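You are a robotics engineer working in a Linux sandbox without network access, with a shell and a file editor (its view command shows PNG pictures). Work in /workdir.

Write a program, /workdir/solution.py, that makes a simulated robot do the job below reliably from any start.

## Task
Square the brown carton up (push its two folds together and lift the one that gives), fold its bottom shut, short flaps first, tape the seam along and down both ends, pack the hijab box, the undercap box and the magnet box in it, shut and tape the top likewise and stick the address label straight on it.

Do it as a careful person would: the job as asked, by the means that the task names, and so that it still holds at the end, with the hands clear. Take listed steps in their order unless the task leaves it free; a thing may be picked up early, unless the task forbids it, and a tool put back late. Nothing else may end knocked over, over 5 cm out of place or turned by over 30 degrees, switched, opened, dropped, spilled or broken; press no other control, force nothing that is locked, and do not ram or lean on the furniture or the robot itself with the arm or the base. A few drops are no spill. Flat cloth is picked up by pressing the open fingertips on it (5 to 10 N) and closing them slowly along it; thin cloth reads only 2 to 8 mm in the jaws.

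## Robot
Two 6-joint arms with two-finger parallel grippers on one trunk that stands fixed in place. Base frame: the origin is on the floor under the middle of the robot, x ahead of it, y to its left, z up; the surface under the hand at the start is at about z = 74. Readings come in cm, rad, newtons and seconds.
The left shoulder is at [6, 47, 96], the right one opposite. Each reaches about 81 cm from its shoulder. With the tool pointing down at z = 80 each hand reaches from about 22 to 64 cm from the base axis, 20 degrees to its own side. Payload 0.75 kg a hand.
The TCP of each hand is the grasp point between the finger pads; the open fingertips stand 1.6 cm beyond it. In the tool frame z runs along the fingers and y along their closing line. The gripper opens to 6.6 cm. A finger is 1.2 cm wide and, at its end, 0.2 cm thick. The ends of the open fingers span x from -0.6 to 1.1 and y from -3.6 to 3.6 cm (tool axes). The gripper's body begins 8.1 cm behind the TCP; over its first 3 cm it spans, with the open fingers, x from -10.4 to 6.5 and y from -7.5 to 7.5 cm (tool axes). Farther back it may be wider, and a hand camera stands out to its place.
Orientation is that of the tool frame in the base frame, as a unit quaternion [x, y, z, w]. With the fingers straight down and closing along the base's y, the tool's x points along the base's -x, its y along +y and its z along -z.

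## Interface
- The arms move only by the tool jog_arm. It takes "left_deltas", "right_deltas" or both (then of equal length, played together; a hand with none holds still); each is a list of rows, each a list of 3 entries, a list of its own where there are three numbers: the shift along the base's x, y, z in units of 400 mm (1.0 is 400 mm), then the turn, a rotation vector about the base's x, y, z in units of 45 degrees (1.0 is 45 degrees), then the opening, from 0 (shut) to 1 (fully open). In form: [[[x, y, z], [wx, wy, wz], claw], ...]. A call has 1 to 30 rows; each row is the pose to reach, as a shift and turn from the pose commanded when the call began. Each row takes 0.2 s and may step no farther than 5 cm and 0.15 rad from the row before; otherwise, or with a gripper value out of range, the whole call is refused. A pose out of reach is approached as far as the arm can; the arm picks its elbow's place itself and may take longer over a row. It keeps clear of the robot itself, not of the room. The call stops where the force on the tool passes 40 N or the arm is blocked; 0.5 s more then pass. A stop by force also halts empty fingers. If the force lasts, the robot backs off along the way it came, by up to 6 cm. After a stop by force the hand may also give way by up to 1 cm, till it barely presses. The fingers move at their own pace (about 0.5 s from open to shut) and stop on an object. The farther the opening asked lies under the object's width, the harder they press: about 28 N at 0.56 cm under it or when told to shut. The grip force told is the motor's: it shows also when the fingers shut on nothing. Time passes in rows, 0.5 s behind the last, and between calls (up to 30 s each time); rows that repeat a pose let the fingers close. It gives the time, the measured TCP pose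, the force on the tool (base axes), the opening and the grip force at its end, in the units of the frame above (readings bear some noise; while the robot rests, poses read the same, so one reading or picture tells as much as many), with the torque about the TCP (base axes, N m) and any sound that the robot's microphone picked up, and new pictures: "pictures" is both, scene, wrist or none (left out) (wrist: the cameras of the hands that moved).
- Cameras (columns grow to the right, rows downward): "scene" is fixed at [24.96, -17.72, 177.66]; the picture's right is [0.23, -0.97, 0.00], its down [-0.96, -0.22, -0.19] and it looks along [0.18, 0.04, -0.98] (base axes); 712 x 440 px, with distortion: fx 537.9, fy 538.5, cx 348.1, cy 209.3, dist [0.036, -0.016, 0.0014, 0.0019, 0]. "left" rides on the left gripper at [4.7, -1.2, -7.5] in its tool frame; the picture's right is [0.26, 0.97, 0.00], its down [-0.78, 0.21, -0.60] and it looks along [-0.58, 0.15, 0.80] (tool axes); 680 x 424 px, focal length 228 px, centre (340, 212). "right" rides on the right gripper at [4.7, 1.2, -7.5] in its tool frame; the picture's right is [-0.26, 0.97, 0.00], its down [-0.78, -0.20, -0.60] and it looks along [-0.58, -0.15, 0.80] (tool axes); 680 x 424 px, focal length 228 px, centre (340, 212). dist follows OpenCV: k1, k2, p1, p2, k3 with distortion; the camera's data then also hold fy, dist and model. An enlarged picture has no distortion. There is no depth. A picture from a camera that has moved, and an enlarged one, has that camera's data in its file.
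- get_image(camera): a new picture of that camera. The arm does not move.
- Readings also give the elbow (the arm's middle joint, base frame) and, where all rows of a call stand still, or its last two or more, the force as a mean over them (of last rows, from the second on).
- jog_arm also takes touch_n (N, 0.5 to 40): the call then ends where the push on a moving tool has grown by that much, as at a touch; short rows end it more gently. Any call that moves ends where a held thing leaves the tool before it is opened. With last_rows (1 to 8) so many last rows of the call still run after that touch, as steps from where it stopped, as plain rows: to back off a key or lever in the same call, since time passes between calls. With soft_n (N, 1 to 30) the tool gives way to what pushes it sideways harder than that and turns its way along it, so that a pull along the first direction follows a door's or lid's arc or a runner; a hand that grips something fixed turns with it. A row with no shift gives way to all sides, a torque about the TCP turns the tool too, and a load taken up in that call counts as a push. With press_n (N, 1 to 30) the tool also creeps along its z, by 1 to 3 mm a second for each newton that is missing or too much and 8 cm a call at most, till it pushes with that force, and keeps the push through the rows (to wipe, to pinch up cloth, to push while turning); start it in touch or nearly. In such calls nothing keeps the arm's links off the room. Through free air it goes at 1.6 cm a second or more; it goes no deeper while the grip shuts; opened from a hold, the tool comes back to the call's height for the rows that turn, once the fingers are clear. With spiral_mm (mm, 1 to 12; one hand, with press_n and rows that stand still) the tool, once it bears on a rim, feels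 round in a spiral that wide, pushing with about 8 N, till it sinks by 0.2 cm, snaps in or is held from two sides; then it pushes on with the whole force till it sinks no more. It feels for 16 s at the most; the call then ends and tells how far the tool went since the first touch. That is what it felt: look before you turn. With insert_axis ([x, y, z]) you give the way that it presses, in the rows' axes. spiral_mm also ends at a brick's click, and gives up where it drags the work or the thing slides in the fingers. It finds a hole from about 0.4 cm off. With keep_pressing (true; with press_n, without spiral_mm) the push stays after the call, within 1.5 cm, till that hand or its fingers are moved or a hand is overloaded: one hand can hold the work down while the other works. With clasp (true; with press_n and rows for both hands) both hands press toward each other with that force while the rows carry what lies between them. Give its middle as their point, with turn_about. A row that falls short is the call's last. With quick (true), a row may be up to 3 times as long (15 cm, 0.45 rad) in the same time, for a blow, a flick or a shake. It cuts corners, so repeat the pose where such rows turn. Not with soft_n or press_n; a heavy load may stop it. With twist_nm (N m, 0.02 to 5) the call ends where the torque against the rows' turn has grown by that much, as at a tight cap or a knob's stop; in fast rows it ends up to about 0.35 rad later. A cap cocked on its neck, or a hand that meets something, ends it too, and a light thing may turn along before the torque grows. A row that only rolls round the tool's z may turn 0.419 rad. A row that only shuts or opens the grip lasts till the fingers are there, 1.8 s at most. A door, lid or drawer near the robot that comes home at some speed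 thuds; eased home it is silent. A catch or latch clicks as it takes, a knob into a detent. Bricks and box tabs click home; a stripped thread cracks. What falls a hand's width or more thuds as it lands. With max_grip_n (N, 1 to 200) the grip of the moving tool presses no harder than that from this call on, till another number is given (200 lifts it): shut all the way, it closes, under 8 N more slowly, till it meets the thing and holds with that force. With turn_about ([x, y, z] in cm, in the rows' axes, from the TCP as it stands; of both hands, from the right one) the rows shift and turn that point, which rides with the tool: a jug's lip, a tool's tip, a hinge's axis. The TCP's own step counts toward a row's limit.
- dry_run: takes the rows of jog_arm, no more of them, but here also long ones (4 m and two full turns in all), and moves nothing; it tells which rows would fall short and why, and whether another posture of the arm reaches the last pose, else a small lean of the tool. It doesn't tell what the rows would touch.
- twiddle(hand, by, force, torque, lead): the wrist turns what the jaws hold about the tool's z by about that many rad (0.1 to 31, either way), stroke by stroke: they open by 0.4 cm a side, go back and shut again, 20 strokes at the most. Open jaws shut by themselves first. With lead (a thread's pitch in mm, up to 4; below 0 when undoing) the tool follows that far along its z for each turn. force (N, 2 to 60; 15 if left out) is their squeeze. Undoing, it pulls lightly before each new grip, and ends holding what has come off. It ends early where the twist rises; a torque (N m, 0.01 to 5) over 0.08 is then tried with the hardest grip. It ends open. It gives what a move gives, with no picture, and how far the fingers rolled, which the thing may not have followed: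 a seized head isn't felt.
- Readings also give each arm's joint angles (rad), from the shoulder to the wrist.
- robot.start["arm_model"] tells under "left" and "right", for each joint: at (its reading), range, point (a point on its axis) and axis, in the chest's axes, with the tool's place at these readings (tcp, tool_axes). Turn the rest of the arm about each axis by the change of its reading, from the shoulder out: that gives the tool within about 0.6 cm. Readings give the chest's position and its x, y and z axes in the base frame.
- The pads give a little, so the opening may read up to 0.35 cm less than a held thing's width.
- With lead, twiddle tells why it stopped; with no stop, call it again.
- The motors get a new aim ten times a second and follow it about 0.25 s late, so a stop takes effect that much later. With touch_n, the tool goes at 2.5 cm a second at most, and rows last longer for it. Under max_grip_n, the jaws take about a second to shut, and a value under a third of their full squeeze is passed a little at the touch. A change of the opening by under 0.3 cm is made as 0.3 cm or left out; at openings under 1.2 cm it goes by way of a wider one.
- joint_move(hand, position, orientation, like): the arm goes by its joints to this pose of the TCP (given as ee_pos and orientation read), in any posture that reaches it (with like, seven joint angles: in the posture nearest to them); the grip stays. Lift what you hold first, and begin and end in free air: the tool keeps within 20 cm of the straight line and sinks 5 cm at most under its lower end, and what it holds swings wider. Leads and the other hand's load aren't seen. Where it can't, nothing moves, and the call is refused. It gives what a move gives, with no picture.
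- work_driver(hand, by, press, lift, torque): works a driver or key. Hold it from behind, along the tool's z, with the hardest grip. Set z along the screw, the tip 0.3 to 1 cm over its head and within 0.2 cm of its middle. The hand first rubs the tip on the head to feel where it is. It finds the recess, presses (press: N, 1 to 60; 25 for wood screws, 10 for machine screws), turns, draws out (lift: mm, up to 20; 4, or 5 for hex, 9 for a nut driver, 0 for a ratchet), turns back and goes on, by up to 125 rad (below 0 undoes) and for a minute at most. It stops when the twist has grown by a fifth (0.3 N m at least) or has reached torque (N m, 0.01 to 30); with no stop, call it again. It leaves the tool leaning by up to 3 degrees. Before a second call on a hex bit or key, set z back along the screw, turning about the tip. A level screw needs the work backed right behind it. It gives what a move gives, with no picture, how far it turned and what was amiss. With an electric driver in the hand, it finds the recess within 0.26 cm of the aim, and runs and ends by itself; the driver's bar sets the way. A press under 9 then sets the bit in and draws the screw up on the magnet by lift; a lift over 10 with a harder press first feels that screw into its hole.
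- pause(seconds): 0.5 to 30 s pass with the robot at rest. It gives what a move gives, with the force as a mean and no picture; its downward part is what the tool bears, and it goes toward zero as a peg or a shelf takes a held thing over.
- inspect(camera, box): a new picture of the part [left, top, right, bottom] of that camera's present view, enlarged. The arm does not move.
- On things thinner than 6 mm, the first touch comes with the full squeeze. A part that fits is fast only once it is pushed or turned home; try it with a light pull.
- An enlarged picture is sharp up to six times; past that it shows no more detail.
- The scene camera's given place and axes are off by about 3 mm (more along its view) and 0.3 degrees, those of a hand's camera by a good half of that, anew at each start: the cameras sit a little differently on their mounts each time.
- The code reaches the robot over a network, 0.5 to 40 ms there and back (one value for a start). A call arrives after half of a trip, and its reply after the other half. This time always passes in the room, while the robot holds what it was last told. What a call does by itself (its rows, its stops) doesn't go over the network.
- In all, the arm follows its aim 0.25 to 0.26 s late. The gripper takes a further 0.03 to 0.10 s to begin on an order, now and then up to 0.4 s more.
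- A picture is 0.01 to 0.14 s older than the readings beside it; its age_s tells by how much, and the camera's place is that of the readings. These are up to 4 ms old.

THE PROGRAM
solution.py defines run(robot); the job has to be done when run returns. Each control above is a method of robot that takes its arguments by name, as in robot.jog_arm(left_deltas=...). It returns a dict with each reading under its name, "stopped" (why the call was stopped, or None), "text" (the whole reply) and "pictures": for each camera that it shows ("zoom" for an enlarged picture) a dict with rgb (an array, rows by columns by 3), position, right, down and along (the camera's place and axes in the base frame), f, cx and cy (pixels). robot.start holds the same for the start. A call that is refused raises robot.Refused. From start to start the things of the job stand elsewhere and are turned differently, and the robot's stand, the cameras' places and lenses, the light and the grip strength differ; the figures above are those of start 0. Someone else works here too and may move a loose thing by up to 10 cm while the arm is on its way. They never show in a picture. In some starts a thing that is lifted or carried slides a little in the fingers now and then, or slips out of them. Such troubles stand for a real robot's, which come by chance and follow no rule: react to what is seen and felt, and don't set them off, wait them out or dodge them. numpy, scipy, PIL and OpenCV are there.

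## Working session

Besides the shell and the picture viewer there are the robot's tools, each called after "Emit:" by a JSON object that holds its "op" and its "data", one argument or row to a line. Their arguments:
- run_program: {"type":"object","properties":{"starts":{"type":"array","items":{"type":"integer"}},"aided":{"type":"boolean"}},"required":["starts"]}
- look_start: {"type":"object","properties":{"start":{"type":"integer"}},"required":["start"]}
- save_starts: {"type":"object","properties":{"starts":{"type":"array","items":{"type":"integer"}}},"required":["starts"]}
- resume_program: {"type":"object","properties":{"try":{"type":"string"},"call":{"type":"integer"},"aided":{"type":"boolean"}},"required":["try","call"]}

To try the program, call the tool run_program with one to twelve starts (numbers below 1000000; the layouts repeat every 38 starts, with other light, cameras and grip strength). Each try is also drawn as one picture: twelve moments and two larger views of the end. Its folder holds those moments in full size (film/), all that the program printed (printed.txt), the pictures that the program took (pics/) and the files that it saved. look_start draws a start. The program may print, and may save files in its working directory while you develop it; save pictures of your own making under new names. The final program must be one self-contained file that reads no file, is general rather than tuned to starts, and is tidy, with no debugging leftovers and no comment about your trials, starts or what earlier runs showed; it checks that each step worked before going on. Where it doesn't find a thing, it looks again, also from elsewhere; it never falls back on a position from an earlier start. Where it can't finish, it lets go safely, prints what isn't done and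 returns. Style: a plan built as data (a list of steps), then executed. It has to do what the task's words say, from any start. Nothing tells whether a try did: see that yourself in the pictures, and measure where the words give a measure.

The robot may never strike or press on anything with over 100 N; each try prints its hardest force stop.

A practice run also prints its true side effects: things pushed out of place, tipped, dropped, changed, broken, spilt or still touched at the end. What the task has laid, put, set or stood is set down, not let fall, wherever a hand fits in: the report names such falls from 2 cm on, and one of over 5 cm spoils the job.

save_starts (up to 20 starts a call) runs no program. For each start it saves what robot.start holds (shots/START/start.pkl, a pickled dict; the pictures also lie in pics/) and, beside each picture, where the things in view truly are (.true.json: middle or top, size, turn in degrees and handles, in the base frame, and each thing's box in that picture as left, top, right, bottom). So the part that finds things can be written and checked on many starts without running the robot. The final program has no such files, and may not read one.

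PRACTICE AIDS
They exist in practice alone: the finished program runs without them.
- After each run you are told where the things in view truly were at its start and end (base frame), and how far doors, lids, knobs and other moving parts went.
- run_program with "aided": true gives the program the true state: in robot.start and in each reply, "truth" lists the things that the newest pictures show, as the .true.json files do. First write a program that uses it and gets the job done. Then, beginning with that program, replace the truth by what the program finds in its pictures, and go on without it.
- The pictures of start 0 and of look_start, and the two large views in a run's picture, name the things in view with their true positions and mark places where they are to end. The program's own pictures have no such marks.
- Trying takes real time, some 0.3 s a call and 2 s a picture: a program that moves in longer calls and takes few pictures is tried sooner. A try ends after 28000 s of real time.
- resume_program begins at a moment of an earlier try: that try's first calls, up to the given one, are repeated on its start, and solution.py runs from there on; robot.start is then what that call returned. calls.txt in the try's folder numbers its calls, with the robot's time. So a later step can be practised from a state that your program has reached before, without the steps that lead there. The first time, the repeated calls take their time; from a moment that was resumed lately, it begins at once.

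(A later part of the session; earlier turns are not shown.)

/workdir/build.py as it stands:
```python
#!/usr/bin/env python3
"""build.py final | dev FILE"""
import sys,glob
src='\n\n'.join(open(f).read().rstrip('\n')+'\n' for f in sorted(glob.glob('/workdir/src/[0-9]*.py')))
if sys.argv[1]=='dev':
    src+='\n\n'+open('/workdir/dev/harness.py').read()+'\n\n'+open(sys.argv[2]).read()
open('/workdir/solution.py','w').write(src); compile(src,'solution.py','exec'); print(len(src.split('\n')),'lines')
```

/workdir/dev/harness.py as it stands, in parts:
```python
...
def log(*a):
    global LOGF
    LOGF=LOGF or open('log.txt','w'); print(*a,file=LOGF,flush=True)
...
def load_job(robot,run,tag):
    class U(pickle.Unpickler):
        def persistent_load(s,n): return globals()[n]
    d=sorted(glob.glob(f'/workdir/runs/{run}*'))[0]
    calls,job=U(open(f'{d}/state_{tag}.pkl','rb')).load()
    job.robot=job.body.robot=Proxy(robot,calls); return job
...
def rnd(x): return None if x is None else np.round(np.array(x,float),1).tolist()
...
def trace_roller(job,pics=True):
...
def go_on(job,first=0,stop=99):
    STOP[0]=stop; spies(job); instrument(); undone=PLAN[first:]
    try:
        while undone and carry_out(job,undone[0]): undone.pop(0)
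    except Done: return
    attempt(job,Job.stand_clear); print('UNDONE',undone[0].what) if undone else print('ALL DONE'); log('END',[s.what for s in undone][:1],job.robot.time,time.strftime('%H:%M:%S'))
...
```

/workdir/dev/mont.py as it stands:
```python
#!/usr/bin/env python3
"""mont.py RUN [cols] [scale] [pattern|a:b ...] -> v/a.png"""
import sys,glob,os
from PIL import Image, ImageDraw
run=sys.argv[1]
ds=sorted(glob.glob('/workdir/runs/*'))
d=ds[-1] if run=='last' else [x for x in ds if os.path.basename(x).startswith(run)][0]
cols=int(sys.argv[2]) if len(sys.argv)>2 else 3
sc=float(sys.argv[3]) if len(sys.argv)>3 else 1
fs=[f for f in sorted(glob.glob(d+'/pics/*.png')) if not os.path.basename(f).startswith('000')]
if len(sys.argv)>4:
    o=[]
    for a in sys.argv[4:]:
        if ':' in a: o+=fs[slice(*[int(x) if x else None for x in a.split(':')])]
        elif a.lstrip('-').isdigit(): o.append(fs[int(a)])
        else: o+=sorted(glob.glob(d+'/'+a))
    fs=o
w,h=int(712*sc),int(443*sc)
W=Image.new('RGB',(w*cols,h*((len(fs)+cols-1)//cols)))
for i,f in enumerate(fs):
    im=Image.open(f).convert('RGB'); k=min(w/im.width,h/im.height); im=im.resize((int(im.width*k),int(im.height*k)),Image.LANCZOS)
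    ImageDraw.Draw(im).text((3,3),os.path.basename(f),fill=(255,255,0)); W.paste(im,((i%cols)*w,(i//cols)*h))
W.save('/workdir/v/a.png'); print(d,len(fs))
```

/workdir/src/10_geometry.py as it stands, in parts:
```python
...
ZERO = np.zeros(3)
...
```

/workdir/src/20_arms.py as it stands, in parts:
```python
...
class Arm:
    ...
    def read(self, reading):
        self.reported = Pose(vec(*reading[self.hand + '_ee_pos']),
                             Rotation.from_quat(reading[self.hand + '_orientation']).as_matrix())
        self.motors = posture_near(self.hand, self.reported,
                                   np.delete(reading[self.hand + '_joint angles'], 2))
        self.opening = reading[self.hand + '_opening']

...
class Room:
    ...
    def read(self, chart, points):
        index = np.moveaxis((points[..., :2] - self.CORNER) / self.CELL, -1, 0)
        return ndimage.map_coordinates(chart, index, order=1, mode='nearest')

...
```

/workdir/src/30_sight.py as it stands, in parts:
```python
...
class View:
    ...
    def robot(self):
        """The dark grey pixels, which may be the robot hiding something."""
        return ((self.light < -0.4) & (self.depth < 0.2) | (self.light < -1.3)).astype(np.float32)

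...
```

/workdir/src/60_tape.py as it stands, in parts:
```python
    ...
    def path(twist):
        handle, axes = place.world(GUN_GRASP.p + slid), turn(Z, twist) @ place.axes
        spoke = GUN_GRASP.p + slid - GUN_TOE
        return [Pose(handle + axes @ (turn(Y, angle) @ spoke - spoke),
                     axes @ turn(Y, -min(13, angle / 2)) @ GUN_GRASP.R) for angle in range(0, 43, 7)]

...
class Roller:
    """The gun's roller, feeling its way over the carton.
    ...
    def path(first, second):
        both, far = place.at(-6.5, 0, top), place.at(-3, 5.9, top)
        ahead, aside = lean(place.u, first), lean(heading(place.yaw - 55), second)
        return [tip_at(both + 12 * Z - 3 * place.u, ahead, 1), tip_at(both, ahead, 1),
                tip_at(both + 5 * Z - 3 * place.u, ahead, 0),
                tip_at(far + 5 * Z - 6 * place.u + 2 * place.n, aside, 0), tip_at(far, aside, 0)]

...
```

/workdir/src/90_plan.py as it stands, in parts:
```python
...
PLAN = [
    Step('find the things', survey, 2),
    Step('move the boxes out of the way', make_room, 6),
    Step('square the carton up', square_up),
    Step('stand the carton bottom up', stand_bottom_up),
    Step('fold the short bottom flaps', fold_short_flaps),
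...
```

Emit:
{"op": "run_program", "data": {
  "starts": [1,3,7,8,26,27,28,29],
  "aided": true
}}

```text
start 1: the program ran to its end; ended at 973 s after 551 calls; force stops 0; side effects: none; picture: runs/174_start1/film.png
truly, at the start (base frame, cm): brown carton middle [47.6, -5.5, 74.2], turned -75.0 degrees; hijab box middle [52.5, 12.8, 75.9], turned -165.0 degrees; brown carton inside top [43.3, -6.6, 81.8], turned -75.0 degrees; undercap box middle [57.2, 25.8, 75.7], turned -105.0 degrees; magnet box middle [37.5, 27.2, 75.3], turned -15.0 degrees; address label middle [69.2, 20.1, 81.5], turned -93.0 degrees; rung bracket middle [43.3, 40.5, 76.1], turned -90.0 degrees; rung bracket middle [49.1, 40.5, 76.1], turned -86.0 degrees; rung bracket middle [37.5, 40.5, 76.1], turned -94.0 degrees; rung bracket middle [54.9, 40.5, 76.1], turned -94.0 degrees; rung middle [51.5, 45.7, 75.9], turned 0.0 degrees; rung bracket middle [60.7, 40.5, 76.1], turned -90.0 degrees; brown carton left bottom flap middle [38.5, -4.3, 74.8], turned to 0.0 degrees (shut 90.0, open 0.0); brown carton front bottom flap middle [39.1, -7.8, 74.2], turned to 0.0 degrees (shut 90.0, open 0.0); rung middle [51.5, 50.5, 75.9], turned 0.0 degrees; brown carton back bottom flap middle [43.0, -22.3, 75.1], turned to 0.0 degrees (shut 90.0, open 0.0)
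truly, at the end (base frame, cm): brown carton middle [33.0, -22.6, 86.6], turned -43.0 degrees; hijab box middle [50.7, 31.6, 75.9], turned 59.0 degrees; brown carton inside top [38.2, -17.0, 91.1], turned -43.0 degrees; undercap box middle [55.3, 20.0, 75.7], turned 135.0 degrees; magnet box middle [40.8, 33.8, 75.3], turned -105.0 degrees; address label middle [69.2, 20.1, 81.5], turned -93.0 degrees; rung bracket middle [37.5, 40.5, 76.1], turned -94.0 degrees; rung bracket middle [43.3, 40.5, 76.1], turned -90.0 degrees; brown carton front bottom flap middle [35.6, -19.8, 91.7], turned to 90.3 degrees (shut 90.0, open 0.0); brown carton right bottom flap middle [44.0, -22.1, 91.1], turned to 93.8 degrees (shut 90.0, open 0.0); brown carton right wall middle [46.7, -24.8, 86.6], turned to 87.4 degrees (shut 90.0, open 0.0); rung bracket middle [49.1, 40.5, 76.1], turned -86.0 degrees; red tape gun middle [52.2, -41.2, 76.9], turned -7.0 degrees; rung middle [51.5, 45.7, 75.9], turned 0.0 degrees; brown carton front top flap middle [33.1, -22.5, 77.8], turned to 1.0 degrees (shut 90.0, open 0.0); brown carton back bottom flap middle [41.3, -14.6, 91.7], turned to 90.3 degrees (shut 90.0, open 0.0)
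truly, parts that move: brown carton left bottom flap turns from 90 (shut) to 0 (open) degrees: 0 at the start, 0 to 153.1 on the way, 92.5 at the end; brown carton front bottom flap turns from 90 (shut) to 0 (open) degrees: 0 at the start, -1.5 to 90.4 on the way, 90.3 at the end; brown carton back bottom flap turns from 90 (shut) to 0 (open) degrees: 0 at the start, -1.5 to 90.4 on the way, 90.3 at the end; brown carton left top flap turns from 90 (shut) to 0 (open) degrees: 0 at the start, 0 to 0 on the way, -0 at the end; brown carton left wall turns from 90 (shut) to 0 (open) degrees: 2 at the start, 2 to 135 on the way, 87.4 at the end; brown carton front top flap turns from 90 (shut) to 0 (open) degrees: 0 at the start, -3 to 1.3 on the way, 1 at the end; brown carton back wall turns from 90 (shut) to 0 (open) degrees: 178 at the start, 45 to 178 on the way, 92.6 at the end; brown carton back top flap turns from 90 (shut) to 0 (open) degrees: 0 at the start, -0.9 to 6.6 on the way, 0.8 at the end
Trying to tape the bottom: the tape does not cover the seam and both ends.
Trying to tape the bottom: the tape does not cover the seam and both ends.
Trying to tape the bottom: the tape does not cover the seam and both ends.
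Trying to tape the bottom: the tape does not cover the seam and both ends.
UNDONE tape the bottom

start 3: the program ran to its end; ended at 1530 s after 848 calls; force stops 0; side effects: none; picture: runs/174_start3/film.png
truly, at the start (base frame, cm): brown carton middle [44.0, -15.5, 74.2], turned -90.0 degrees; hijab box middle [32.8, 5.4, 75.9], turned -3.0 degrees; brown carton inside top [39.5, -15.5, 81.8], turned -90.0 degrees; undercap box middle [52.5, 1.5, 75.7], turned -29.0 degrees; magnet box middle [30.3, 22.7, 75.3], turned 153.0 degrees; address label middle [56.0, 14.0, 81.5], turned -90.0 degrees; brown carton left bottom flap middle [35.5, -12.0, 74.8], turned to 0.0 degrees (shut 90.0, open 0.0); brown carton front bottom flap middle [35.1, -15.5, 74.2], turned to 0.0 degrees (shut 90.0, open 0.0); brown carton left wall middle [44.0, -12.0, 74.8], turned to 2.0 degrees (shut 90.0, open 0.0); brown carton back bottom flap middle [35.1, -30.5, 75.1], turned to 0.0 degrees (shut 90.0, open 0.0); rung bracket middle [32.5, 30.5, 76.1], turned -94.0 degrees; rung bracket middle [38.3, 30.5, 76.1], turned -90.0 degrees; brown carton back wall middle [44.0, -30.5, 75.1], turned to 178.0 degrees (shut 90.0, open 0.0); rung bracket middle [44.1, 30.5, 76.1], turned -86.0 degrees; label feeder middle [58.6, 14.0, 77.7], turned -90.0 degrees; brown carton left top flap middle [52.5, -12.0, 74.8], turned to 0.0 degrees (shut 90.0, open 0.0)
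truly, at the end (base frame, cm): brown carton middle [42.4, -9.9, 79.2], turned -46.0 degrees; address label middle [39.1, -13.7, 84.5], turned -135.0 degrees; rung bracket middle [32.5, 30.5, 76.1], turned -94.0 degrees; rung bracket middle [38.3, 30.5, 76.1], turned -90.0 degrees; rung bracket middle [44.1, 30.5, 76.1], turned -86.0 degrees; rung middle [46.5, 35.7, 75.9], turned 0.0 degrees; rung middle [46.5, 40.5, 75.9], turned 0.0 degrees; rung middle [46.5, 45.3, 75.9], turned 0.0 degrees; rung rest middle [46.5, 40.5, 75.0], turned -90.0 degrees; red tape gun middle [48.5, -57.4, 76.9], turned 19.0 degrees; rung bracket middle [49.9, 30.5, 76.1], turned -94.0 degrees; brown carton right top flap middle [42.1, -20.8, 83.6], turned to 94.2 degrees (shut 90.0, open 0.0); brown carton back top flap middle [34.5, -18.3, 84.3], turned to 89.8 degrees (shut 90.0, open 0.0); rung bracket middle [55.7, 30.5, 76.1], turned -90.0 degrees; brown carton back wall middle [31.7, -21.0, 79.2], turned to 92.3 degrees (shut 90.0, open 0.0); brown carton right wall middle [44.8, -23.5, 79.2], turned to 87.7 degrees (shut 90.0, open 0.0)
truly, parts that move: brown carton left bottom flap turns from 90 (shut) to 0 (open) degrees: 0 at the start, 0 to 156.6 on the way, 90.5 at the end; brown carton front bottom flap turns from 90 (shut) to 0 (open) degrees: 0 at the start, -1.5 to 90.5 on the way, 90 at the end; brown carton left wall turns from 90 (shut) to 0 (open) degrees: 2 at the start, 2 to 135.1 on the way, 87.7 at the end; brown carton back bottom flap turns from 90 (shut) to 0 (open) degrees: 0 at the start, -0.8 to 90.6 on the way, 90 at the end; brown carton back wall turns from 90 (shut) to 0 (open) degrees: 178 at the start, 45 to 178 on the way, 92.3 at the end; brown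 carton left top flap turns from 90 (shut) to 0 (open) degrees: 0 at the start, 0 to 153.7 on the way, 92.6 at the end; brown carton back top flap turns from 90 (shut) to 0 (open) degrees: 0 at the start, -75.7 to 90.5 on the way, 89.8 at the end; brown carton front top flap turns from 90 (shut) to 0 (open) degrees: 0 at the start, -74 to 90.3 on the way, 89.8 at the end
Trying to tape the bottom: the tape does not cover the seam and both ends.
Trying to pack the hijab box: the hijab box is no longer where it was.
ALL DONE

start 7: the program ran to its end; ended at 1794 s after 1034 calls; force stops 0; side effects: none; picture: runs/174_start7/film.png
truly, at the start (base frame, cm): brown carton middle [36.4, -12.8, 74.2], turned -75.0 degrees; hijab box middle [46.8, 6.5, 75.9], turned 2.0 degrees; brown carton inside top [32.1, -13.9, 81.8], turned -75.0 degrees; undercap box middle [31.0, 15.3, 75.7], turned -136.0 degrees; magnet box middle [43.4, 21.4, 75.3], turned -15.0 degrees; address label middle [58.7, 20.7, 81.5], turned -55.0 degrees; brown carton back wall middle [40.2, -27.3, 75.1], turned to 178.0 degrees (shut 90.0, open 0.0); brown carton left wall middle [35.5, -9.4, 74.8], turned to 2.0 degrees (shut 90.0, open 0.0); brown carton front bottom flap middle [27.8, -15.0, 74.2], turned to 0.0 degrees (shut 90.0, open 0.0); brown carton front top flap middle [45.0, -10.5, 74.2], turned to 0.0 degrees (shut 90.0, open 0.0); brown carton back bottom flap middle [31.6, -29.5, 75.1], turned to 0.0 degrees (shut 90.0, open 0.0); brown carton left bottom flap middle [27.3, -11.5, 74.8], turned to 0.0 degrees (shut 90.0, open 0.0); brown carton back top flap middle [48.8, -25.0, 75.1], turned to 0.0 degrees (shut 90.0, open 0.0); brown carton left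 top flap middle [43.7, -7.2, 74.8], turned to 0.0 degrees (shut 90.0, open 0.0); rung bracket middle [32.5, 35.5, 76.1], turned -94.0 degrees; rung bracket middle [38.3, 35.5, 76.1], turned -90.0 degrees
truly, at the end (base frame, cm): brown carton middle [43.2, -10.6, 79.2], turned -44.0 degrees; hijab box middle [37.8, -15.5, 76.2], turned 48.0 degrees; brown carton inside top [37.9, -16.1, 74.8], turned -44.0 degrees; undercap box middle [37.7, -15.8, 79.8], turned -132.0 degrees; magnet box middle [37.8, -15.9, 82.8], turned 47.0 degrees; address label middle [58.7, 20.7, 81.5], turned -55.0 degrees; rung bracket middle [38.3, 35.5, 76.1], turned -90.0 degrees; brown carton back top flap middle [35.5, -19.1, 84.3], turned to 90.1 degrees (shut 90.0, open 0.0); brown carton right top flap middle [43.3, -21.4, 83.7], turned to 92.8 degrees (shut 90.0, open 0.0); rung bracket middle [44.1, 35.5, 76.1], turned -86.0 degrees; brown carton back wall middle [32.8, -21.9, 79.2], turned to 91.4 degrees (shut 90.0, open 0.0); rung middle [46.5, 40.7, 75.9], turned 0.0 degrees; rung middle [46.5, 45.5, 75.9], turned 0.0 degrees; brown carton right wall middle [46.1, -24.0, 79.2], turned to 88.6 degrees (shut 90.0, open 0.0); rung bracket middle [49.9, 35.5, 76.1], turned -94.0 degrees; red tape gun middle [50.1, -50.0, 76.9], turned 12.0 degrees
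truly, parts that move: brown carton back wall turns from 90 (shut) to 0 (open) degrees: 178 at the start, 45 to 178 on the way, 91.4 at the end; brown carton left wall turns from 90 (shut) to 0 (open) degrees: 2 at the start, 2 to 135 on the way, 88.6 at the end; brown carton front bottom flap turns from 90 (shut) to 0 (open) degrees: 0 at the start, -1.5 to 90.4 on the way, 90 at the end; brown carton front top flap turns from 90 (shut) to 0 (open) degrees: 0 at the start, -74.1 to 90.3 on the way, 90.1 at the end; brown carton back bottom flap turns from 90 (shut) to 0 (open) degrees: 0 at the start, -1.4 to 90.4 on the way, 90 at the end; brown carton left bottom flap turns from 90 (shut) to 0 (open) degrees: 0 at the start, 0 to 152.9 on the way, 89.7 at the end; brown carton back top flap turns from 90 (shut) to 0 (open) degrees: 0 at the start, -70.4 to 90.3 on the way, 90.1 at the end; brown carton left top flap turns from 90 (shut) to 0 (open) degrees: 0 at the start, 0 to 152.8 on the way, 89.8 at the end
Trying to move the boxes out of the way: the undercap box is no longer where it was.
Trying to tape the bottom: the tape gun is caught on the carton.
Trying to tape the bottom: the tape does not cover the seam and both ends.
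Trying to tape the top: the tape does not cover the seam and both ends.
Trying to tape the top: the tape gun is caught on the carton.
Trying to tape the top: the tape does not cover the seam and both ends.
Trying to tape the top: the tape gun is caught on the carton.
UNDONE tape the top

start 8: the program ran to its end; ended at 1614 s after 918 calls; force stops 1, the hardest at 40 N; side effects: none; picture: runs/174_start8/film.png
truly, at the start (base frame, cm): brown carton middle [45.7, -12.1, 74.2], turned -109.0 degrees; hijab box middle [36.2, 6.3, 75.9], turned 5.0 degrees; brown carton inside top [41.5, -10.6, 81.8], turned -109.0 degrees; undercap box middle [42.3, 20.5, 75.7], turned 155.0 degrees; magnet box middle [31.2, 25.1, 75.3], turned -58.0 degrees; address label middle [57.9, 20.6, 81.5], turned -95.0 degrees; brown carton left bottom flap middle [38.8, -6.0, 74.8], turned to 0.0 degrees (shut 90.0, open 0.0); brown carton front bottom flap middle [37.3, -9.2, 74.2], turned to 0.0 degrees (shut 90.0, open 0.0); brown carton left wall middle [46.9, -8.8, 74.8], turned to 2.0 degrees (shut 90.0, open 0.0); brown carton back bottom flap middle [32.4, -23.3, 75.1], turned to 0.0 degrees (shut 90.0, open 0.0); brown carton back wall middle [40.8, -26.2, 75.1], turned to 178.0 degrees (shut 90.0, open 0.0); rung bracket middle [38.3, 35.5, 76.1], turned -90.0 degrees; brown carton left top flap middle [54.9, -11.5, 74.8], turned to 0.0 degrees (shut 90.0, open 0.0); rung bracket middle [32.5, 35.5, 76.1], turned -94.0 degrees; brown carton front top flap middle [54.1, -15.0, 74.2], turned to 0.0 degrees (shut 90.0, open 0.0); rung bracket middle [44.1, 35.5, 76.1], turned -86.0 degrees
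truly, at the end (base frame, cm): brown carton middle [42.4, -10.3, 79.2], turned -47.0 degrees; address label middle [39.2, -14.3, 84.5], turned -136.0 degrees; rung bracket middle [32.5, 35.5, 76.1], turned -94.0 degrees; rung bracket middle [38.3, 35.5, 76.1], turned -90.0 degrees; rung bracket middle [44.1, 35.5, 76.1], turned -86.0 degrees; rung middle [46.5, 40.7, 75.9], turned 0.0 degrees; rung middle [46.5, 45.5, 75.9], turned 0.0 degrees; rung bracket middle [49.9, 35.5, 76.1], turned -94.0 degrees; rung rest middle [46.5, 45.5, 75.0], turned -90.0 degrees; rung middle [46.5, 50.3, 75.9], turned 0.0 degrees; rung bracket middle [55.7, 35.5, 76.1], turned -90.0 degrees
truly, parts that move: brown carton left bottom flap turns from 90 (shut) to 0 (open) degrees: 0 at the start, 0 to 155.9 on the way, 90.6 at the end; brown carton front bottom flap turns from 90 (shut) to 0 (open) degrees: 0 at the start, -1.5 to 90.5 on the way, 90 at the end; brown carton left wall turns from 90 (shut) to 0 (open) degrees: 2 at the start, 2 to 135.1 on the way, 87.5 at the end; brown carton back bottom flap turns from 90 (shut) to 0 (open) degrees: 0 at the start, -1.5 to 90.7 on the way, 90 at the end; brown carton back wall turns from 90 (shut) to 0 (open) degrees: 178 at the start, 45 to 178 on the way, 92.5 at the end; brown carton left top flap turns from 90 (shut) to 0 (open) degrees: 0 at the start, 0 to 154.5 on the way, 93.5 at the end; brown carton front top flap turns from 90 (shut) to 0 (open) degrees: 0 at the start, -74.2 to 90.4 on the way, 90.1 at the end; brown carton back top flap turns from 90 (shut) to 0 (open) degrees: 0 at the start, -74.3 to 90.4 on the way, 90.1 at the end
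Trying to move the boxes out of the way: the magnet box is no longer where it was.
Trying to square the carton up: the arm stopped (stopped in row 1 (right hand): the force on the tool passed its limit at 40 N (the readings are from after the stop); the commanded pose is now the measured one).
Trying to tape the top: the tape does not cover the seam and both ends.
ALL DONE

start 26: the program ran to its end; ended at 432 s after 231 calls; force stops 0; side effects: none; picture: runs/174_start26/film.png
truly, at the start (base frame, cm): brown carton middle [49.2, -7.9, 74.2], turned -80.0 degrees; hijab box middle [61.2, 10.6, 75.9], turned -174.0 degrees; brown carton inside top [44.8, -8.7, 81.8], turned -80.0 degrees; undercap box middle [44.5, 12.5, 75.7], turned -58.0 degrees; magnet box middle [48.4, 27.4, 75.3], turned 30.0 degrees; address label middle [63.2, 29.5, 81.5], turned -126.0 degrees; brown carton back bottom flap middle [43.1, -24.2, 75.1], turned to 0.0 degrees (shut 90.0, open 0.0); brown carton front bottom flap middle [40.4, -9.5, 74.2], turned to 0.0 degrees (shut 90.0, open 0.0); brown carton left bottom flap middle [40.2, -6.0, 74.8], turned to 0.0 degrees (shut 90.0, open 0.0); brown carton back wall middle [51.8, -22.7, 75.1], turned to 178.0 degrees (shut 90.0, open 0.0); brown carton left wall middle [48.6, -4.4, 74.8], turned to 2.0 degrees (shut 90.0, open 0.0); brown carton back top flap middle [60.6, -21.1, 75.1], turned to 0.0 degrees (shut 90.0, open 0.0); brown carton front top flap middle [57.9, -6.3, 74.2], turned to 0.0 degrees (shut 90.0, open 0.0); brown carton left top flap middle [56.9, -2.9, 74.8], turned to 0.0 degrees (shut 90.0, open 0.0); red tape gun middle [55.2, -40.5, 76.9], turned 15.0 degrees; rung bracket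 middle [42.5, 40.5, 76.1], turned -94.0 degrees
truly, at the end (base frame, cm): brown carton middle [45.4, -16.9, 86.6], turned -23.0 degrees; hijab box middle [54.7, 18.0, 75.9], turned 150.0 degrees; brown carton inside top [48.5, -9.8, 91.1], turned -23.0 degrees; undercap box middle [40.4, 32.4, 75.7], turned 91.0 degrees; magnet box middle [48.4, 27.4, 75.3], turned 30.0 degrees; address label middle [63.2, 29.5, 81.5], turned -126.0 degrees; brown carton front bottom flap middle [45.4, -16.8, 95.5], turned to 0.3 degrees (shut 90.0, open 0.0); brown carton left bottom flap middle [38.1, -5.3, 95.1], turned to 0.0 degrees (shut 90.0, open 0.0); brown carton left wall middle [38.1, -5.3, 86.6], turned to 90.4 degrees (shut 90.0, open 0.0); rung bracket middle [42.5, 40.5, 76.1], turned -94.0 degrees; rung bracket middle [48.3, 40.5, 76.1], turned -90.0 degrees; brown carton front top flap middle [45.4, -16.9, 77.8], turned to -0.5 degrees (shut 90.0, open 0.0); brown carton left top flap middle [38.2, -5.4, 78.2], turned to 0.6 degrees (shut 90.0, open 0.0); brown carton back bottom flap middle [51.4, -2.7, 95.5], turned to 0.0 degrees (shut 90.0, open 0.0); rung bracket middle [54.1, 40.5, 76.1], turned -86.0 degrees; brown carton right bottom flap middle [58.7, -14.2, 95.1], turned to -0.6 degrees (shut 90.0, open 0.0)
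truly, parts that move: brown carton back bottom flap turns from 90 (shut) to 0 (open) degrees: 0 at the start, 0 to 0 on the way, 0 at the end; brown carton front bottom flap turns from 90 (shut) to 0 (open) degrees: 0 at the start, 0 to 5.1 on the way, 0.3 at the end; brown carton left bottom flap turns from 90 (shut) to 0 (open) degrees: 0 at the start, 0 to 0.1 on the way, 0 at the end; brown carton back wall turns from 90 (shut) to 0 (open) degrees: 178 at the start, 45 to 178 on the way, 89.6 at the end; brown carton left wall turns from 90 (shut) to 0 (open) degrees: 2 at the start, 2 to 135 on the way, 90.4 at the end; brown carton back top flap turns from 90 (shut) to 0 (open) degrees: 0 at the start, 0 to 1.4 on the way, 1.4 at the end; brown carton front top flap turns from 90 (shut) to 0 (open) degrees: 0 at the start, -0.8 to 1 on the way, -0.5 at the end; brown carton left top flap turns from 90 (shut) to 0 (open) degrees: 0 at the start, 0 to 0.6 on the way, 0.6 at the end
Trying to move the boxes out of the way: the undercap box is no longer where it was.
Trying to stand the carton bottom up: the arm stopped (a pose was out of reach).
Trying to stand the carton bottom up: the squared carton is not to be seen.
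Trying to stand the carton bottom up: the squared carton is not to be seen.
Trying to stand the carton bottom up: the squared carton is not to be seen.
UNDONE stand the carton bottom up

start 27: the program ran to its end; ended at 1341 s after 747 calls; force stops 0; side effects: none; picture: runs/174_start27/film.png
truly, at the start (base frame, cm): hijab box middle [40.5, 7.7, 75.9], turned -157.0 degrees; brown carton inside top [42.8, -11.8, 81.8], turned -102.0 degrees; undercap box middle [44.9, 18.8, 75.7], turned -177.0 degrees; magnet box middle [34.2, 27.3, 75.3], turned 177.0 degrees; address label middle [64.3, 12.9, 81.5], turned -100.0 degrees; brown carton back bottom flap middle [35.3, -25.5, 75.1], turned to 0.0 degrees (shut 90.0, open 0.0); brown carton front bottom flap middle [38.5, -10.9, 74.2], turned to 0.0 degrees (shut 90.0, open 0.0); brown carton left bottom flap middle [39.6, -7.5, 74.8], turned to 0.0 degrees (shut 90.0, open 0.0); brown carton back wall middle [44.0, -27.4, 75.1], turned to 178.0 degrees (shut 90.0, open 0.0); brown carton left wall middle [47.9, -9.3, 74.8], turned to 2.0 degrees (shut 90.0, open 0.0); rung bracket middle [32.5, 35.5, 76.1], turned -94.0 degrees; rung bracket middle [38.3, 35.5, 76.1], turned -90.0 degrees; brown carton back top flap middle [52.7, -29.3, 75.1], turned to 0.0 degrees (shut 90.0, open 0.0); brown carton left top flap middle [56.2, -11.1, 74.8], turned to 0.0 degrees (shut 90.0, open 0.0); brown carton front top flap middle [55.9, -14.6, 74.2], turned to 0.0 degrees (shut 90.0, open 0.0); rung bracket middle [44.1, 35.5, 76.1], turned -86.0 degrees
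truly, at the end (base frame, cm): brown carton middle [42.4, -10.4, 79.2], turned -46.0 degrees; address label middle [39.0, -13.5, 84.5], turned -137.0 degrees; rung bracket middle [32.5, 35.5, 76.1], turned -94.0 degrees; rung bracket middle [38.3, 35.5, 76.1], turned -90.0 degrees; rung bracket middle [44.1, 35.5, 76.1], turned -86.0 degrees; rung middle [46.5, 40.7, 75.9], turned 0.0 degrees; rung middle [46.5, 45.5, 75.9], turned 0.0 degrees; red tape gun middle [48.6, -49.0, 76.9], turned 23.0 degrees; rung bracket middle [49.9, 35.5, 76.1], turned -94.0 degrees; rung rest middle [46.5, 45.5, 75.0], turned -90.0 degrees; rung middle [46.5, 50.3, 75.9], turned 0.0 degrees; brown carton right top flap middle [42.0, -21.2, 83.7], turned to 92.6 degrees (shut 90.0, open 0.0); brown carton back top flap middle [34.2, -18.6, 84.3], turned to 90.1 degrees (shut 90.0, open 0.0); rung bracket middle [55.7, 35.5, 76.1], turned -90.0 degrees; brown carton back wall middle [31.5, -21.2, 79.2], turned to 90.9 degrees (shut 90.0, open 0.0); brown carton right wall middle [44.7, -23.9, 79.2], turned to 89.1 degrees (shut 90.0, open 0.0)
truly, parts that move: brown carton back bottom flap turns from 90 (shut) to 0 (open) degrees: 0 at the start, -1.4 to 90.4 on the way, 90 at the end; brown carton front bottom flap turns from 90 (shut) to 0 (open) degrees: 0 at the start, -1.5 to 90.4 on the way, 90 at the end; brown carton left bottom flap turns from 90 (shut) to 0 (open) degrees: 0 at the start, 0 to 154.7 on the way, 90.1 at the end; brown carton back wall turns from 90 (shut) to 0 (open) degrees: 178 at the start, 45 to 178 on the way, 90.9 at the end; brown carton left wall turns from 90 (shut) to 0 (open) degrees: 2 at the start, 2 to 135 on the way, 89.1 at the end; brown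 carton back top flap turns from 90 (shut) to 0 (open) degrees: 0 at the start, -66.2 to 90.4 on the way, 90.1 at the end; brown carton left top flap turns from 90 (shut) to 0 (open) degrees: 0 at the start, 0 to 159.8 on the way, 89.8 at the end; brown carton front top flap turns from 90 (shut) to 0 (open) degrees: 0 at the start, -75.3 to 90.3 on the way, 90.1 at the end
Trying to square the carton up: the flat carton does not open.
ALL DONE

start 28: the program ran to its end; ended at 1785 s after 990 calls; force stops 0; side effects: none; picture: runs/174_start28/film.png
truly, at the start (base frame, cm): brown carton middle [42.1, -11.9, 74.2], turned -60.0 degrees; hijab box middle [40.4, 7.2, 75.9], turned -11.0 degrees; brown carton inside top [38.3, -14.2, 81.8], turned -60.0 degrees; undercap box middle [36.4, 16.4, 75.7], turned -8.0 degrees; magnet box middle [32.0, 28.5, 75.3], turned 133.0 degrees; address label middle [54.3, 21.8, 81.5], turned -58.0 degrees; brown carton left bottom flap middle [33.0, -13.1, 74.8], turned to 0.0 degrees (shut 90.0, open 0.0); brown carton left wall middle [40.4, -8.9, 74.8], turned to 2.0 degrees (shut 90.0, open 0.0); brown carton front bottom flap middle [34.4, -16.4, 74.2], turned to 0.0 degrees (shut 90.0, open 0.0); brown carton left top flap middle [47.7, -4.6, 74.8], turned to 0.0 degrees (shut 90.0, open 0.0); brown carton front top flap middle [49.8, -7.5, 74.2], turned to 0.0 degrees (shut 90.0, open 0.0); brown carton back bottom flap middle [41.9, -29.3, 75.1], turned to 0.0 degrees (shut 90.0, open 0.0); brown carton back wall middle [49.6, -24.9, 75.1], turned to 178.0 degrees (shut 90.0, open 0.0); rung bracket middle [32.5, 35.5, 76.1], turned -94.0 degrees; rung bracket middle [38.3, 35.5, 76.1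], turned -90.0 degrees; brown carton back top flap middle [57.3, -20.4, 75.1], turned to 0.0 degrees (shut 90.0, open 0.0)
truly, at the end (base frame, cm): brown carton middle [42.0, -10.0, 79.2], turned -45.0 degrees; address label middle [38.3, -14.0, 84.5], turned -134.0 degrees; rung bracket middle [32.5, 35.5, 76.1], turned -94.0 degrees; rung bracket middle [38.3, 35.5, 76.1], turned -90.0 degrees; rung bracket middle [44.1, 35.5, 76.1], turned -86.0 degrees; rung middle [46.5, 40.7, 75.9], turned 0.0 degrees; rung middle [46.5, 45.5, 75.9], turned 0.0 degrees; rung bracket middle [49.9, 35.5, 76.1], turned -94.0 degrees; rung rest middle [46.5, 45.5, 75.0], turned -90.0 degrees; rung middle [46.5, 50.3, 75.9], turned 0.0 degrees; rung bracket middle [55.7, 35.5, 76.1], turned -90.0 degrees; red tape gun middle [49.3, -49.9, 76.9], turned 9.0 degrees; label feeder middle [56.5, 23.2, 77.7], turned -58.0 degrees; rung bracket middle [61.5, 35.5, 76.1], turned -86.0 degrees
truly, parts that move: brown carton left bottom flap turns from 90 (shut) to 0 (open) degrees: 0 at the start, 0 to 155.1 on the way, 90 at the end; brown carton left wall turns from 90 (shut) to 0 (open) degrees: 2 at the start, 2 to 135 on the way, 87.7 at the end; brown carton front bottom flap turns from 90 (shut) to 0 (open) degrees: 0 at the start, -1.5 to 90.4 on the way, 90 at the end; brown carton left top flap turns from 90 (shut) to 0 (open) degrees: 0 at the start, 0 to 153.7 on the way, 92.7 at the end; brown carton front top flap turns from 90 (shut) to 0 (open) degrees: 0 at the start, -95.6 to 90.4 on the way, 89.7 at the end; brown carton back bottom flap turns from 90 (shut) to 0 (open) degrees: 0 at the start, -1.4 to 90.4 on the way, 90 at the end; brown carton back wall turns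 from 90 (shut) to 0 (open) degrees: 178 at the start, 45 to 178 on the way, 92.3 at the end; brown carton back top flap turns from 90 (shut) to 0 (open) degrees: 0 at the start, -68.3 to 90.4 on the way, 89.8 at the end
Trying to pack the magnet box: the arm stopped (stopped in row 1 (left hand): the held thing left the tool; the commanded pose is now the measured one).
Trying to tape the top: the tape does not cover the seam and both ends.
Trying to tape the top: the tape does not cover the seam and both ends.
ALL DONE

start 29: the program ran to its end; ended at 1383 s after 740 calls; force stops 0; side effects: none; picture: runs/174_start29/film.png
truly, at the start (base frame, cm): hijab box middle [46.6, 16.0, 75.9], turned -173.0 degrees; brown carton inside top [40.9, -7.4, 81.8], turned -99.0 degrees; undercap box middle [59.7, 31.6, 75.7], turned 159.0 degrees; magnet box middle [43.2, 28.8, 75.3], turned 136.0 degrees; address label middle [65.0, 16.7, 81.5], turned -92.0 degrees; brown carton left bottom flap middle [37.5, -3.3, 74.8], turned to 0.0 degrees (shut 90.0, open 0.0); brown carton front bottom flap middle [36.6, -6.7, 74.2], turned to 0.0 degrees (shut 90.0, open 0.0); brown carton back bottom flap middle [34.1, -21.5, 75.1], turned to 0.0 degrees (shut 90.0, open 0.0); brown carton left wall middle [45.9, -4.7, 74.8], turned to 2.0 degrees (shut 90.0, open 0.0); brown carton back wall middle [42.9, -22.9, 75.1], turned to 178.0 degrees (shut 90.0, open 0.0); rung bracket middle [37.5, 40.5, 76.1], turned -94.0 degrees; brown carton left top flap middle [54.3, -6.0, 74.8], turned to 0.0 degrees (shut 90.0, open 0.0); brown carton front top flap middle [54.1, -9.6, 74.2], turned to 0.0 degrees (shut 90.0, open 0.0); rung bracket middle [43.3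, 40.5, 76.1], turned -90.0 degrees; brown carton back top flap middle [51.7, -24.4, 75.1], turned to 0.0 degrees (shut 90.0, open 0.0); rung bracket middle [49.1, 40.5, 76.1], turned -86.0 degrees
truly, at the end (base frame, cm): brown carton middle [42.8, -10.2, 79.2], turned -47.0 degrees; address label middle [39.8, -14.2, 84.5], turned -138.0 degrees; rung bracket middle [37.5, 40.5, 76.1], turned -94.0 degrees; rung bracket middle [43.3, 40.5, 76.1], turned -90.0 degrees; rung bracket middle [49.1, 40.5, 76.1], turned -86.0 degrees; rung middle [51.5, 45.7, 75.9], turned 0.0 degrees; rung bracket middle [54.9, 40.5, 76.1], turned -94.0 degrees; rung middle [51.5, 50.5, 75.9], turned 0.0 degrees; rung rest middle [51.5, 50.5, 75.0], turned -90.0 degrees; rung middle [51.5, 55.3, 75.9], turned 0.0 degrees; red tape gun middle [50.1, -43.9, 76.9], turned 16.0 degrees; rung bracket middle [60.7, 40.5, 76.1], turned -90.0 degrees
truly, parts that move: brown carton left bottom flap turns from 90 (shut) to 0 (open) degrees: 0 at the start, 0 to 156.5 on the way, 90.4 at the end; brown carton front bottom flap turns from 90 (shut) to 0 (open) degrees: 0 at the start, -1.5 to 90.4 on the way, 90 at the end; brown carton back bottom flap turns from 90 (shut) to 0 (open) degrees: 0 at the start, -1.5 to 90.7 on the way, 90 at the end; brown carton left wall turns from 90 (shut) to 0 (open) degrees: 2 at the start, 2 to 135 on the way, 87.6 at the end; brown carton back wall turns from 90 (shut) to 0 (open) degrees: 178 at the start, 45 to 178 on the way, 92.4 at the end; brown carton left top flap turns from 90 (shut) to 0 (open) degrees: 0 at the start, 0 to 155 on the way, 93.9 at the end; brown carton front top flap turns from 90 (shut) to 0 (open) degrees: 0 at the start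, -75 to 90.4 on the way, 90.1 at the end; brown carton back top flap turns from 90 (shut) to 0 (open) degrees: 0 at the start, -74.2 to 90.4 on the way, 90.1 at the end
Trying to move the boxes out of the way: the arm stopped (stopped in row 6 (left hand): the held thing left the tool; the commanded pose is now the measured one).
Trying to move the boxes out of the way: the hijab box is no longer where it was.
Trying to move the boxes out of the way: the hijab box does not come up.
ALL DONE
```

```bash
cd /workdir; for s in 1 3 7 8 27 28 29; do echo "== $s"; ./lg 174_start$s 200 | grep -E "   tape \[|sight was|XX.*tape|^>> (6|16)" | sed 's/sight was.*TRUE/  sight/; s/Trouble(the tape//' | cut -c1-75 | tr '\n' '|' | sed 's/  */ /g; s/| sight/\n  sight/g; s/|>>/\n>>/g'; echo; done
```

```text
== 1
>> 6 tape the bottom call 256 t=488
  sight ([15.6 1 0.4] -33 7)| tape [#################..... ##################....]|XX call 338 does not cover the seam and both ends) tape_seam:2296| tape [#################..... ##################...#]
  sight ([15.5 0.8 0.6] -32 9)| tape [#################..... #################....#]|XX call 406 does not cover the seam and both ends) tape_seam:2296| tape [##################.... #################....#]
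  sight ([15.6 0.8 0.8] -32 9)| tape [#################..... #################....#]|XX call 477 does not cover the seam and both ends) tape_seam:2296| tape [#################..... #################....#]
  sight ([15.5 0.8 0.2] -32 6)| tape [################...... ###############.......]|XX call 550 does not cover the seam and both ends) tape_seam:2296|
== 3
>> 6 tape the bottom call 252 t=478
  sight ([15.6 0.5 0.2] -31 7)| tape [#.....#......######### .............#########]|XX call 340 does not cover the seam and both ends) tape_seam:2296| tape [#.....#......######### .............#########]
  sight ([15.4 0.1 0] -31 6)| tape [###################### ######################]| tape [########## ##########]| tape [########## ##########]
>> 16 tape the top call 692 t=1273
  sight ([15.8 0.7 0.7] -32 8)| tape [###################### ######################]| tape [########## ##########]| tape [########## ##########]|
== 7
>> 6 tape the bottom call 291 t=527
  sight ([15.4 0.2 0.7] -32 7)|XX call 361 gun is caught on the carton) press:2181 < run_tape:2240 < tape
  sight ([15.4 -0.2 0.2] -32 5)| tape [########.......####### #######........#######]|XX call 448 does not cover the seam and both ends) tape_seam:2296| tape [#######........####### #######........#######]
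  sight ([14.9 0.8 0.7] -32 6)| tape [###################### ######################]| tape [########.. ########..]| tape [########## ##########]
>> 16 tape the top call 733 t=1304
  sight ([15.1 0.4 0.8] -32 6)| tape [#............######### #####..###############]|XX call 816 does not cover the seam and both ends) tape_seam:2296| tape [#............######### #####..###############]
  sight ([15.1 0.6 0.8] -32 6)|XX call 875 gun is caught on the carton) press:2181 < run_tape:2240 < tape
  sight ([15.1 0.7 0.9] -32 6)| tape [#..........########### #####.##.#############]|XX call 962 does not cover the seam and both ends) tape_seam:2296| tape [#..........########### #####..###############]
  sight ([14.9 0.4 0.9] -32 6)|XX call 1021 gun is caught on the carton) press:2181 < run_tape:2240 < tap|
== 8
>> 6 tape the bottom call 381 t=677
  sight ([16.1 1.1 0.4] -31 7)| tape [###################### ######################]| tape [########## ##########]| tape [########## ##########]
>> 16 tape the top call 679 t=1222
  sight ([15.8 1 0.4] -31 6)| tape [............########## #.###.################]|XX call 773 does not cover the seam and both ends) tape_seam:2296| tape [............########## #.###..###############]
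  sight ([15.6 1.4 0.6] -32 6)| tape [###################### ######################]| tape [########## ##########]| tape [########## ##########]|
== 27
>> 6 tape the bottom call 296 t=574
  sight ([16.5 1.2 0.2] -30 6)| tape [.##################### .#####################]| tape [.######### ##########]| tape [########## ##########]
>> 16 tape the top call 587 t=1089
  sight ([16 1 0.4] -31 9)| tape [###################### ######################]| tape [##.####### ##########]| tape [########## ##########]|
== 28
>> 6 tape the bottom call 271 t=536
  sight ([15.5 1.6 0.7] -33 8)| tape [###################### ################.#####]| tape [########## #########.]| tape [########## ##########]
>> 16 tape the top call 673 t=1230
  sight ([15.2 2.1 0.9] -33 8)| tape [..........############ ######.###############]|XX call 759 does not cover the seam and both ends) tape_seam:2296| tape [..........############ #####..##..###########]
  sight ([15.5 1.3 0.7] -32 7)| tape [.......############### .####..###############]|XX call 831 does not cover the seam and both ends) tape_seam:2296| tape [.......############### .#.##..###############]
  sight ([15.2 1.7 1.1] -33 9)| tape [###################### ######################]| tape [########## ##########]| tape [########## ##########]|
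== 29
>> 6 tape the bottom call 296 t=587
  sight ([16 0.3 -0.3] -31 5)| tape [###################### ######################]| tape [########## ##########]| tape [########## ##########]
>> 16 tape the top call 583 t=1127
  sight ([15.7 0.3 -0.1] -31 7)| tape [###################### ######################]| tape [########## ##########]| tape [########## ##########]|
```

```bash
cd /workdir; cat > dev/tz.py <<'E'
import sys,re,glob,os,subprocess,json
# zoom pictures taken just before failed tape checks:  tz.py run:call ...
out=[]
for a in sys.argv[1:]:
    run,call=a.split(':'); call=int(call)
    L=[l.split() for l in open(f'/workdir/runs/{run}/calls.txt')]
    # picture numbers count one more for each picture-call
    pics=sorted(glob.glob(f'/workdir/runs/{run}/pics/*.png'),key=lambda p:int(os.path.basename(p).split('_')[0]))
    pics=[p for p in pics if not os.path.basename(p).startswith('000')]
    calls=[int(l[0]) for l in L if l[3] in('inspect','get_image')]
    assert len(calls)==len(pics),(len(calls),len(pics))
    i=max(k for k,c in enumerate(calls) if c<=call); out.append('../'+run+'/pics/'+os.path.basename(pics[i]))
print(' '.join(out))
E
python dev/mont.py 174_start1 3 0.7 $(python dev/tz.py 174_start1:338 174_start3:340 174_start7:448 174_start7:816 174_start8:773 174_start28:759)
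```

```text
/workdir/runs/174_start1 6
```

View /workdir/v/a.png

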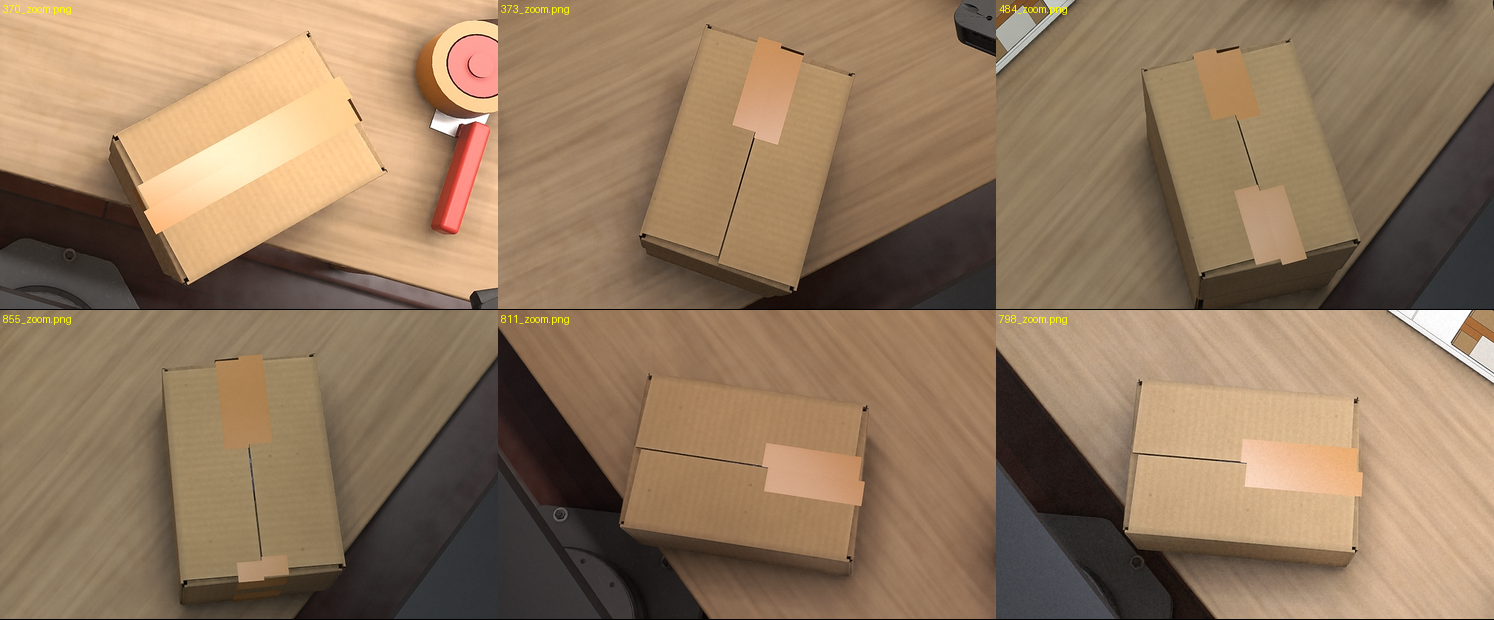

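```bash
cd /workdir; for a in "3 305 325" "7 412 432" "7 778 800" "8 735 760" "28 722 742" "29 640 665"; do set -- $a; echo "== $1"; ./gl 174_start$1 $2 $3 | grep -E "\] (3|10|50) " | cut -c1-100; done; ./lg 174_start3 200 | grep -E "gun_sits|gun hold" | head -8
```

```text
== 3
308 [0 0 1.2] 3 8.1 at [0.1 -0.4 1] F [1 -1 7.1]   rip
309 [-3 -0.1 1.2] 3 7.8 at [-3.1 -0.3 1.2] F [1.1 -1 6.2]   
310 [-6.1 -0.2 1.2] 3 9 at [-6 -0.4 1.2] F [1.1 -1.4 8.9]   
311 [-9.1 -0.3 1.2] 3 7.5 at [-9.4 -0.4 1.2] F [1.2 -2 8.3]   snap
312 [-10.1 0 2.8] 10 0 at [-8.3 -0.2 2.5] F [0 0 3.8]   
313 [-13.3 0 2] 50 0 at [-11.9 0.2 3.3] F [-0.7 0.6 2.3]   
== 7
412 [5.5 0.3 1.2] 3 6 at [5.5 -0.2 1.5] F [0.6 -1.1 6.9]   
413 [2.8 0.1 1.2] 3 7.9 at [3.4 -0.7 1.2] F [0.9 -0.8 8.3]   
418 [0 0 1.2] 3 6.9 at [-0.1 -0.6 1.2] F [0.8 -0.2 6.8]   
419 [-3 -0.1 1.2] 3 7.6 at [-2.7 -0.3 1.2] F [1 0.1 6.2]   
420 [-6.1 -0.2 1.2] 3 8.7 at [-6 -0.4 1.2] F [0.9 -0.1 8]   snap
421 [-9.1 -0.3 1.2] 3 8.7 at [-9.1 -0.5 1.1] F [1.1 -0.3 7.6]   
422 [-10.1 0 2.8] 10 0 at [-8.5 -0.3 2.5] F [0.2 0.5 2.6]   
423 [-13.3 0 2] 50 0 at [-11.8 0.3 3.5] F [-0.6 0.8 2.2]   
== 7
779 [8.3 0.6 1.2] 3 6.5 at [8.9 0.5 1.6] F [0.2 0.2 5.7]   rip
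780 [5.5 0.3 1.2] 3 9.9 at [7.2 -0.5 1.2] F [1.1 -0.9 9.7]   rip
781 [5.5 0.3 1.2] 3 7.5 at [5.9 -0.3 1.2] F [1.2 -0.3 6.9]   
782 [2.8 0.1 1.2] 3 7.9 at [2.9 -0.4 1.2] F [1.1 -0.2 7.7]   rip
787 [0 0 1.2] 3 7.7 at [-0.2 -0.7 1.1] F [0.9 -0.6 6.5]   rip
788 [-3 -0.1 1.2] 3 8.2 at [-2.9 -0.5 1.1] F [1.1 -1.3 7.9]   
789 [-6.1 -0.2 1.2] 3 7.4 at [-6.2 -0.3 1.2] F [1.2 -0.8 6.1]   
790 [-9.1 -0.3 1.2] 3 8.8 at [-9.1 -0.3 1.2] F [1.1 -0.3 7.2]   snap
791 [-10.1 0 2.8] 10 0 at [-8.7 -0.4 2.5] F [0.1 0.3 2.3]   
792 [-13.3 0 2] 50 0 at [-11.9 0.5 3.2] F [-0.4 0.7 1.8]   
== 8
739 [0 0 1.2] 3 7.9 at [0.1 -1.2 1.2] F [1 -0.1 5.5]   
740 [0 0 1.2] 3 10 at [0.1 -1.2 1.2] F [1 -0.3 7.3]   
741 [0 0 1.2] 3 10.2 at [0.1 -1.4 1.2] F [0.9 -1.1 8.1]   
742 [0 0 1.2] 3 9.5 at [0 -1.4 1.2] F [1 -2 8]   
743 [0 0 1.2] 3 9 at [0 -1.3 1.2] F [0.9 -1.5 8]   
744 [-3 -0.1 1.2] 3 8.5 at [-3.4 -0.7 1.1] F [0.7 -1.6 10]   
745 [-6.1 -0.2 1.2] 3 5.7 at [-6.3 -0.5 1.2] F [0.7 -1.3 9.7]   
746 [-9.1 -0.3 1.2] 3 5.2 at [-9.1 -0.5 1.2] F [0.9 -1 6.9]   snap
747 [-10.1 0 2.8] 10 0 at [-8.9 -0.3 2.5] F [-0.5 0.5 4.1]   
748 [-13.3 0 2] 50 0 at [-12.2 0.7 3.2] F [-0.4 1.5 1.3]   
== 28
722 [5.5 0.3 1.2] 3 8.1 at [5.9 -0.2 1.2] F [0.7 -1.4 8.9]   
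723 [2.8 0.1 1.2] 3 6.7 at [3.1 -0.3 1.2] F [1 -0.5 7.1]   rip
728 [0 0 1.2] 3 7.1 at [-0.1 -0.6 1.1] F [0.8 -0.2 7.3]   rip
729 [-3 -0.1 1.2] 3 7.1 at [-2.9 -0.3 1.1] F [0.9 -0.2 6.8]   
730 [-6.1 -0.2 1.2] 3 7.5 at [-6 -0.3 1.1] F [0.9 0 6.9]   
731 [-9.1 -0.3 1.2] 3 7.6 at [-9.2 -0.5 1.1] F [1.1 0.1 3.8]   snap
732 [-10.1 0 2.8] 10 0 at [-8.8 -0.5 2.4] F [0.2 0.7 1.9]   
733 [-13.3 0 2] 50 0 at [-12 0.7 3.2] F [-0.2 1.6 1.2]   
== 29
640 [0 0 1.2] 3 7 at [-0.2 -0.8 1.2] F [0.9 -0.7 6.6]   rip
641 [-3 -0.1 1.2] 3 7.8 at [-2.9 -0.5 1.1] F [1 -1.6 9.1]   rip
642 [-6.1 -0.2 1.2] 3 5.8 at [-6.3 -0.4 1.2] F [1.2 -1.8 6.6]   rip
643 [-9.1 -0.3 1.2] 3 6.7 at [-9 -0.4 1.2] F [1.3 -1 6.3]   rip
644 [-10.1 0 2.8] 10 0 at [-8.9 -0.4 2.5] F [-0.3 0.6 3.5]   
645 [-13.3 0 2] 50 0 at [-12.2 0.5 3.2] F [-0.6 0.9 1.7]   
   gun hold True [0.1 0 0.1] -0.2 2.18
   gun_sits_well True TRUE droop 0 centre [0.3 0.1 2.5] handle [-9 -2 2.5]
   gun hold True [0.1 0 0.1] 1.7 2.18
   gun_sits_well True TRUE droop 1 centre [0.5 -0 3.4] handle [-8.7 -2 3.2]
   gun hold True [0 0 0] 1.1 2.18
   gun_sits_well True TRUE droop -1 centre [0.4 0 2.6] handle [-8.9 -2.2 2.7]
   gun hold True [0.5 0 0.9] -5.8 2.17
   gun_sits_well True TRUE droop -7 centre [-0.2 0.1 1.1] handle [-9.4 -2.1 2.2]
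```

```bash
cd /workdir; cat > dev/r13.py <<'E'
def run(robot):
    run_,idx,*more=open('/workdir/dev/which.txt').read().split(); idx=int(idx)
    job=load_job(robot,run_,f's{idx}'); trace_roller(job,True)
    g=Roller.go
    def go(s,tilt,point,push=ZERO):
        r=g(s,tilt,point,push)
        o={''.join(w[0] for w in t['name'][13:].split()):t['now'] for t in job.robot.newest if t['name'].startswith('brown') and 'now' in t and 'flap' in t['name']}
        gun=next((t for t in job.robot.newest if t['name']=='red tape gun'),{})
        log('   flaps',o,gun.get('yaw'),gun.get('tilt'),rnd(np.degrees(job.right.joints)))
        return r
    Roller.go=go
    exec(open('/workdir/dev/exp.py').read(),globals(),{'job':job})
    PLAN[idx]=PLAN[idx]._replace(tries=1)
    go_on(job,idx,idx+1)
E
echo pass > dev/exp.py; python build.py dev dev/r13.py; echo 174_start3 6 > dev/which.txt
```

```text
3131 lines
```

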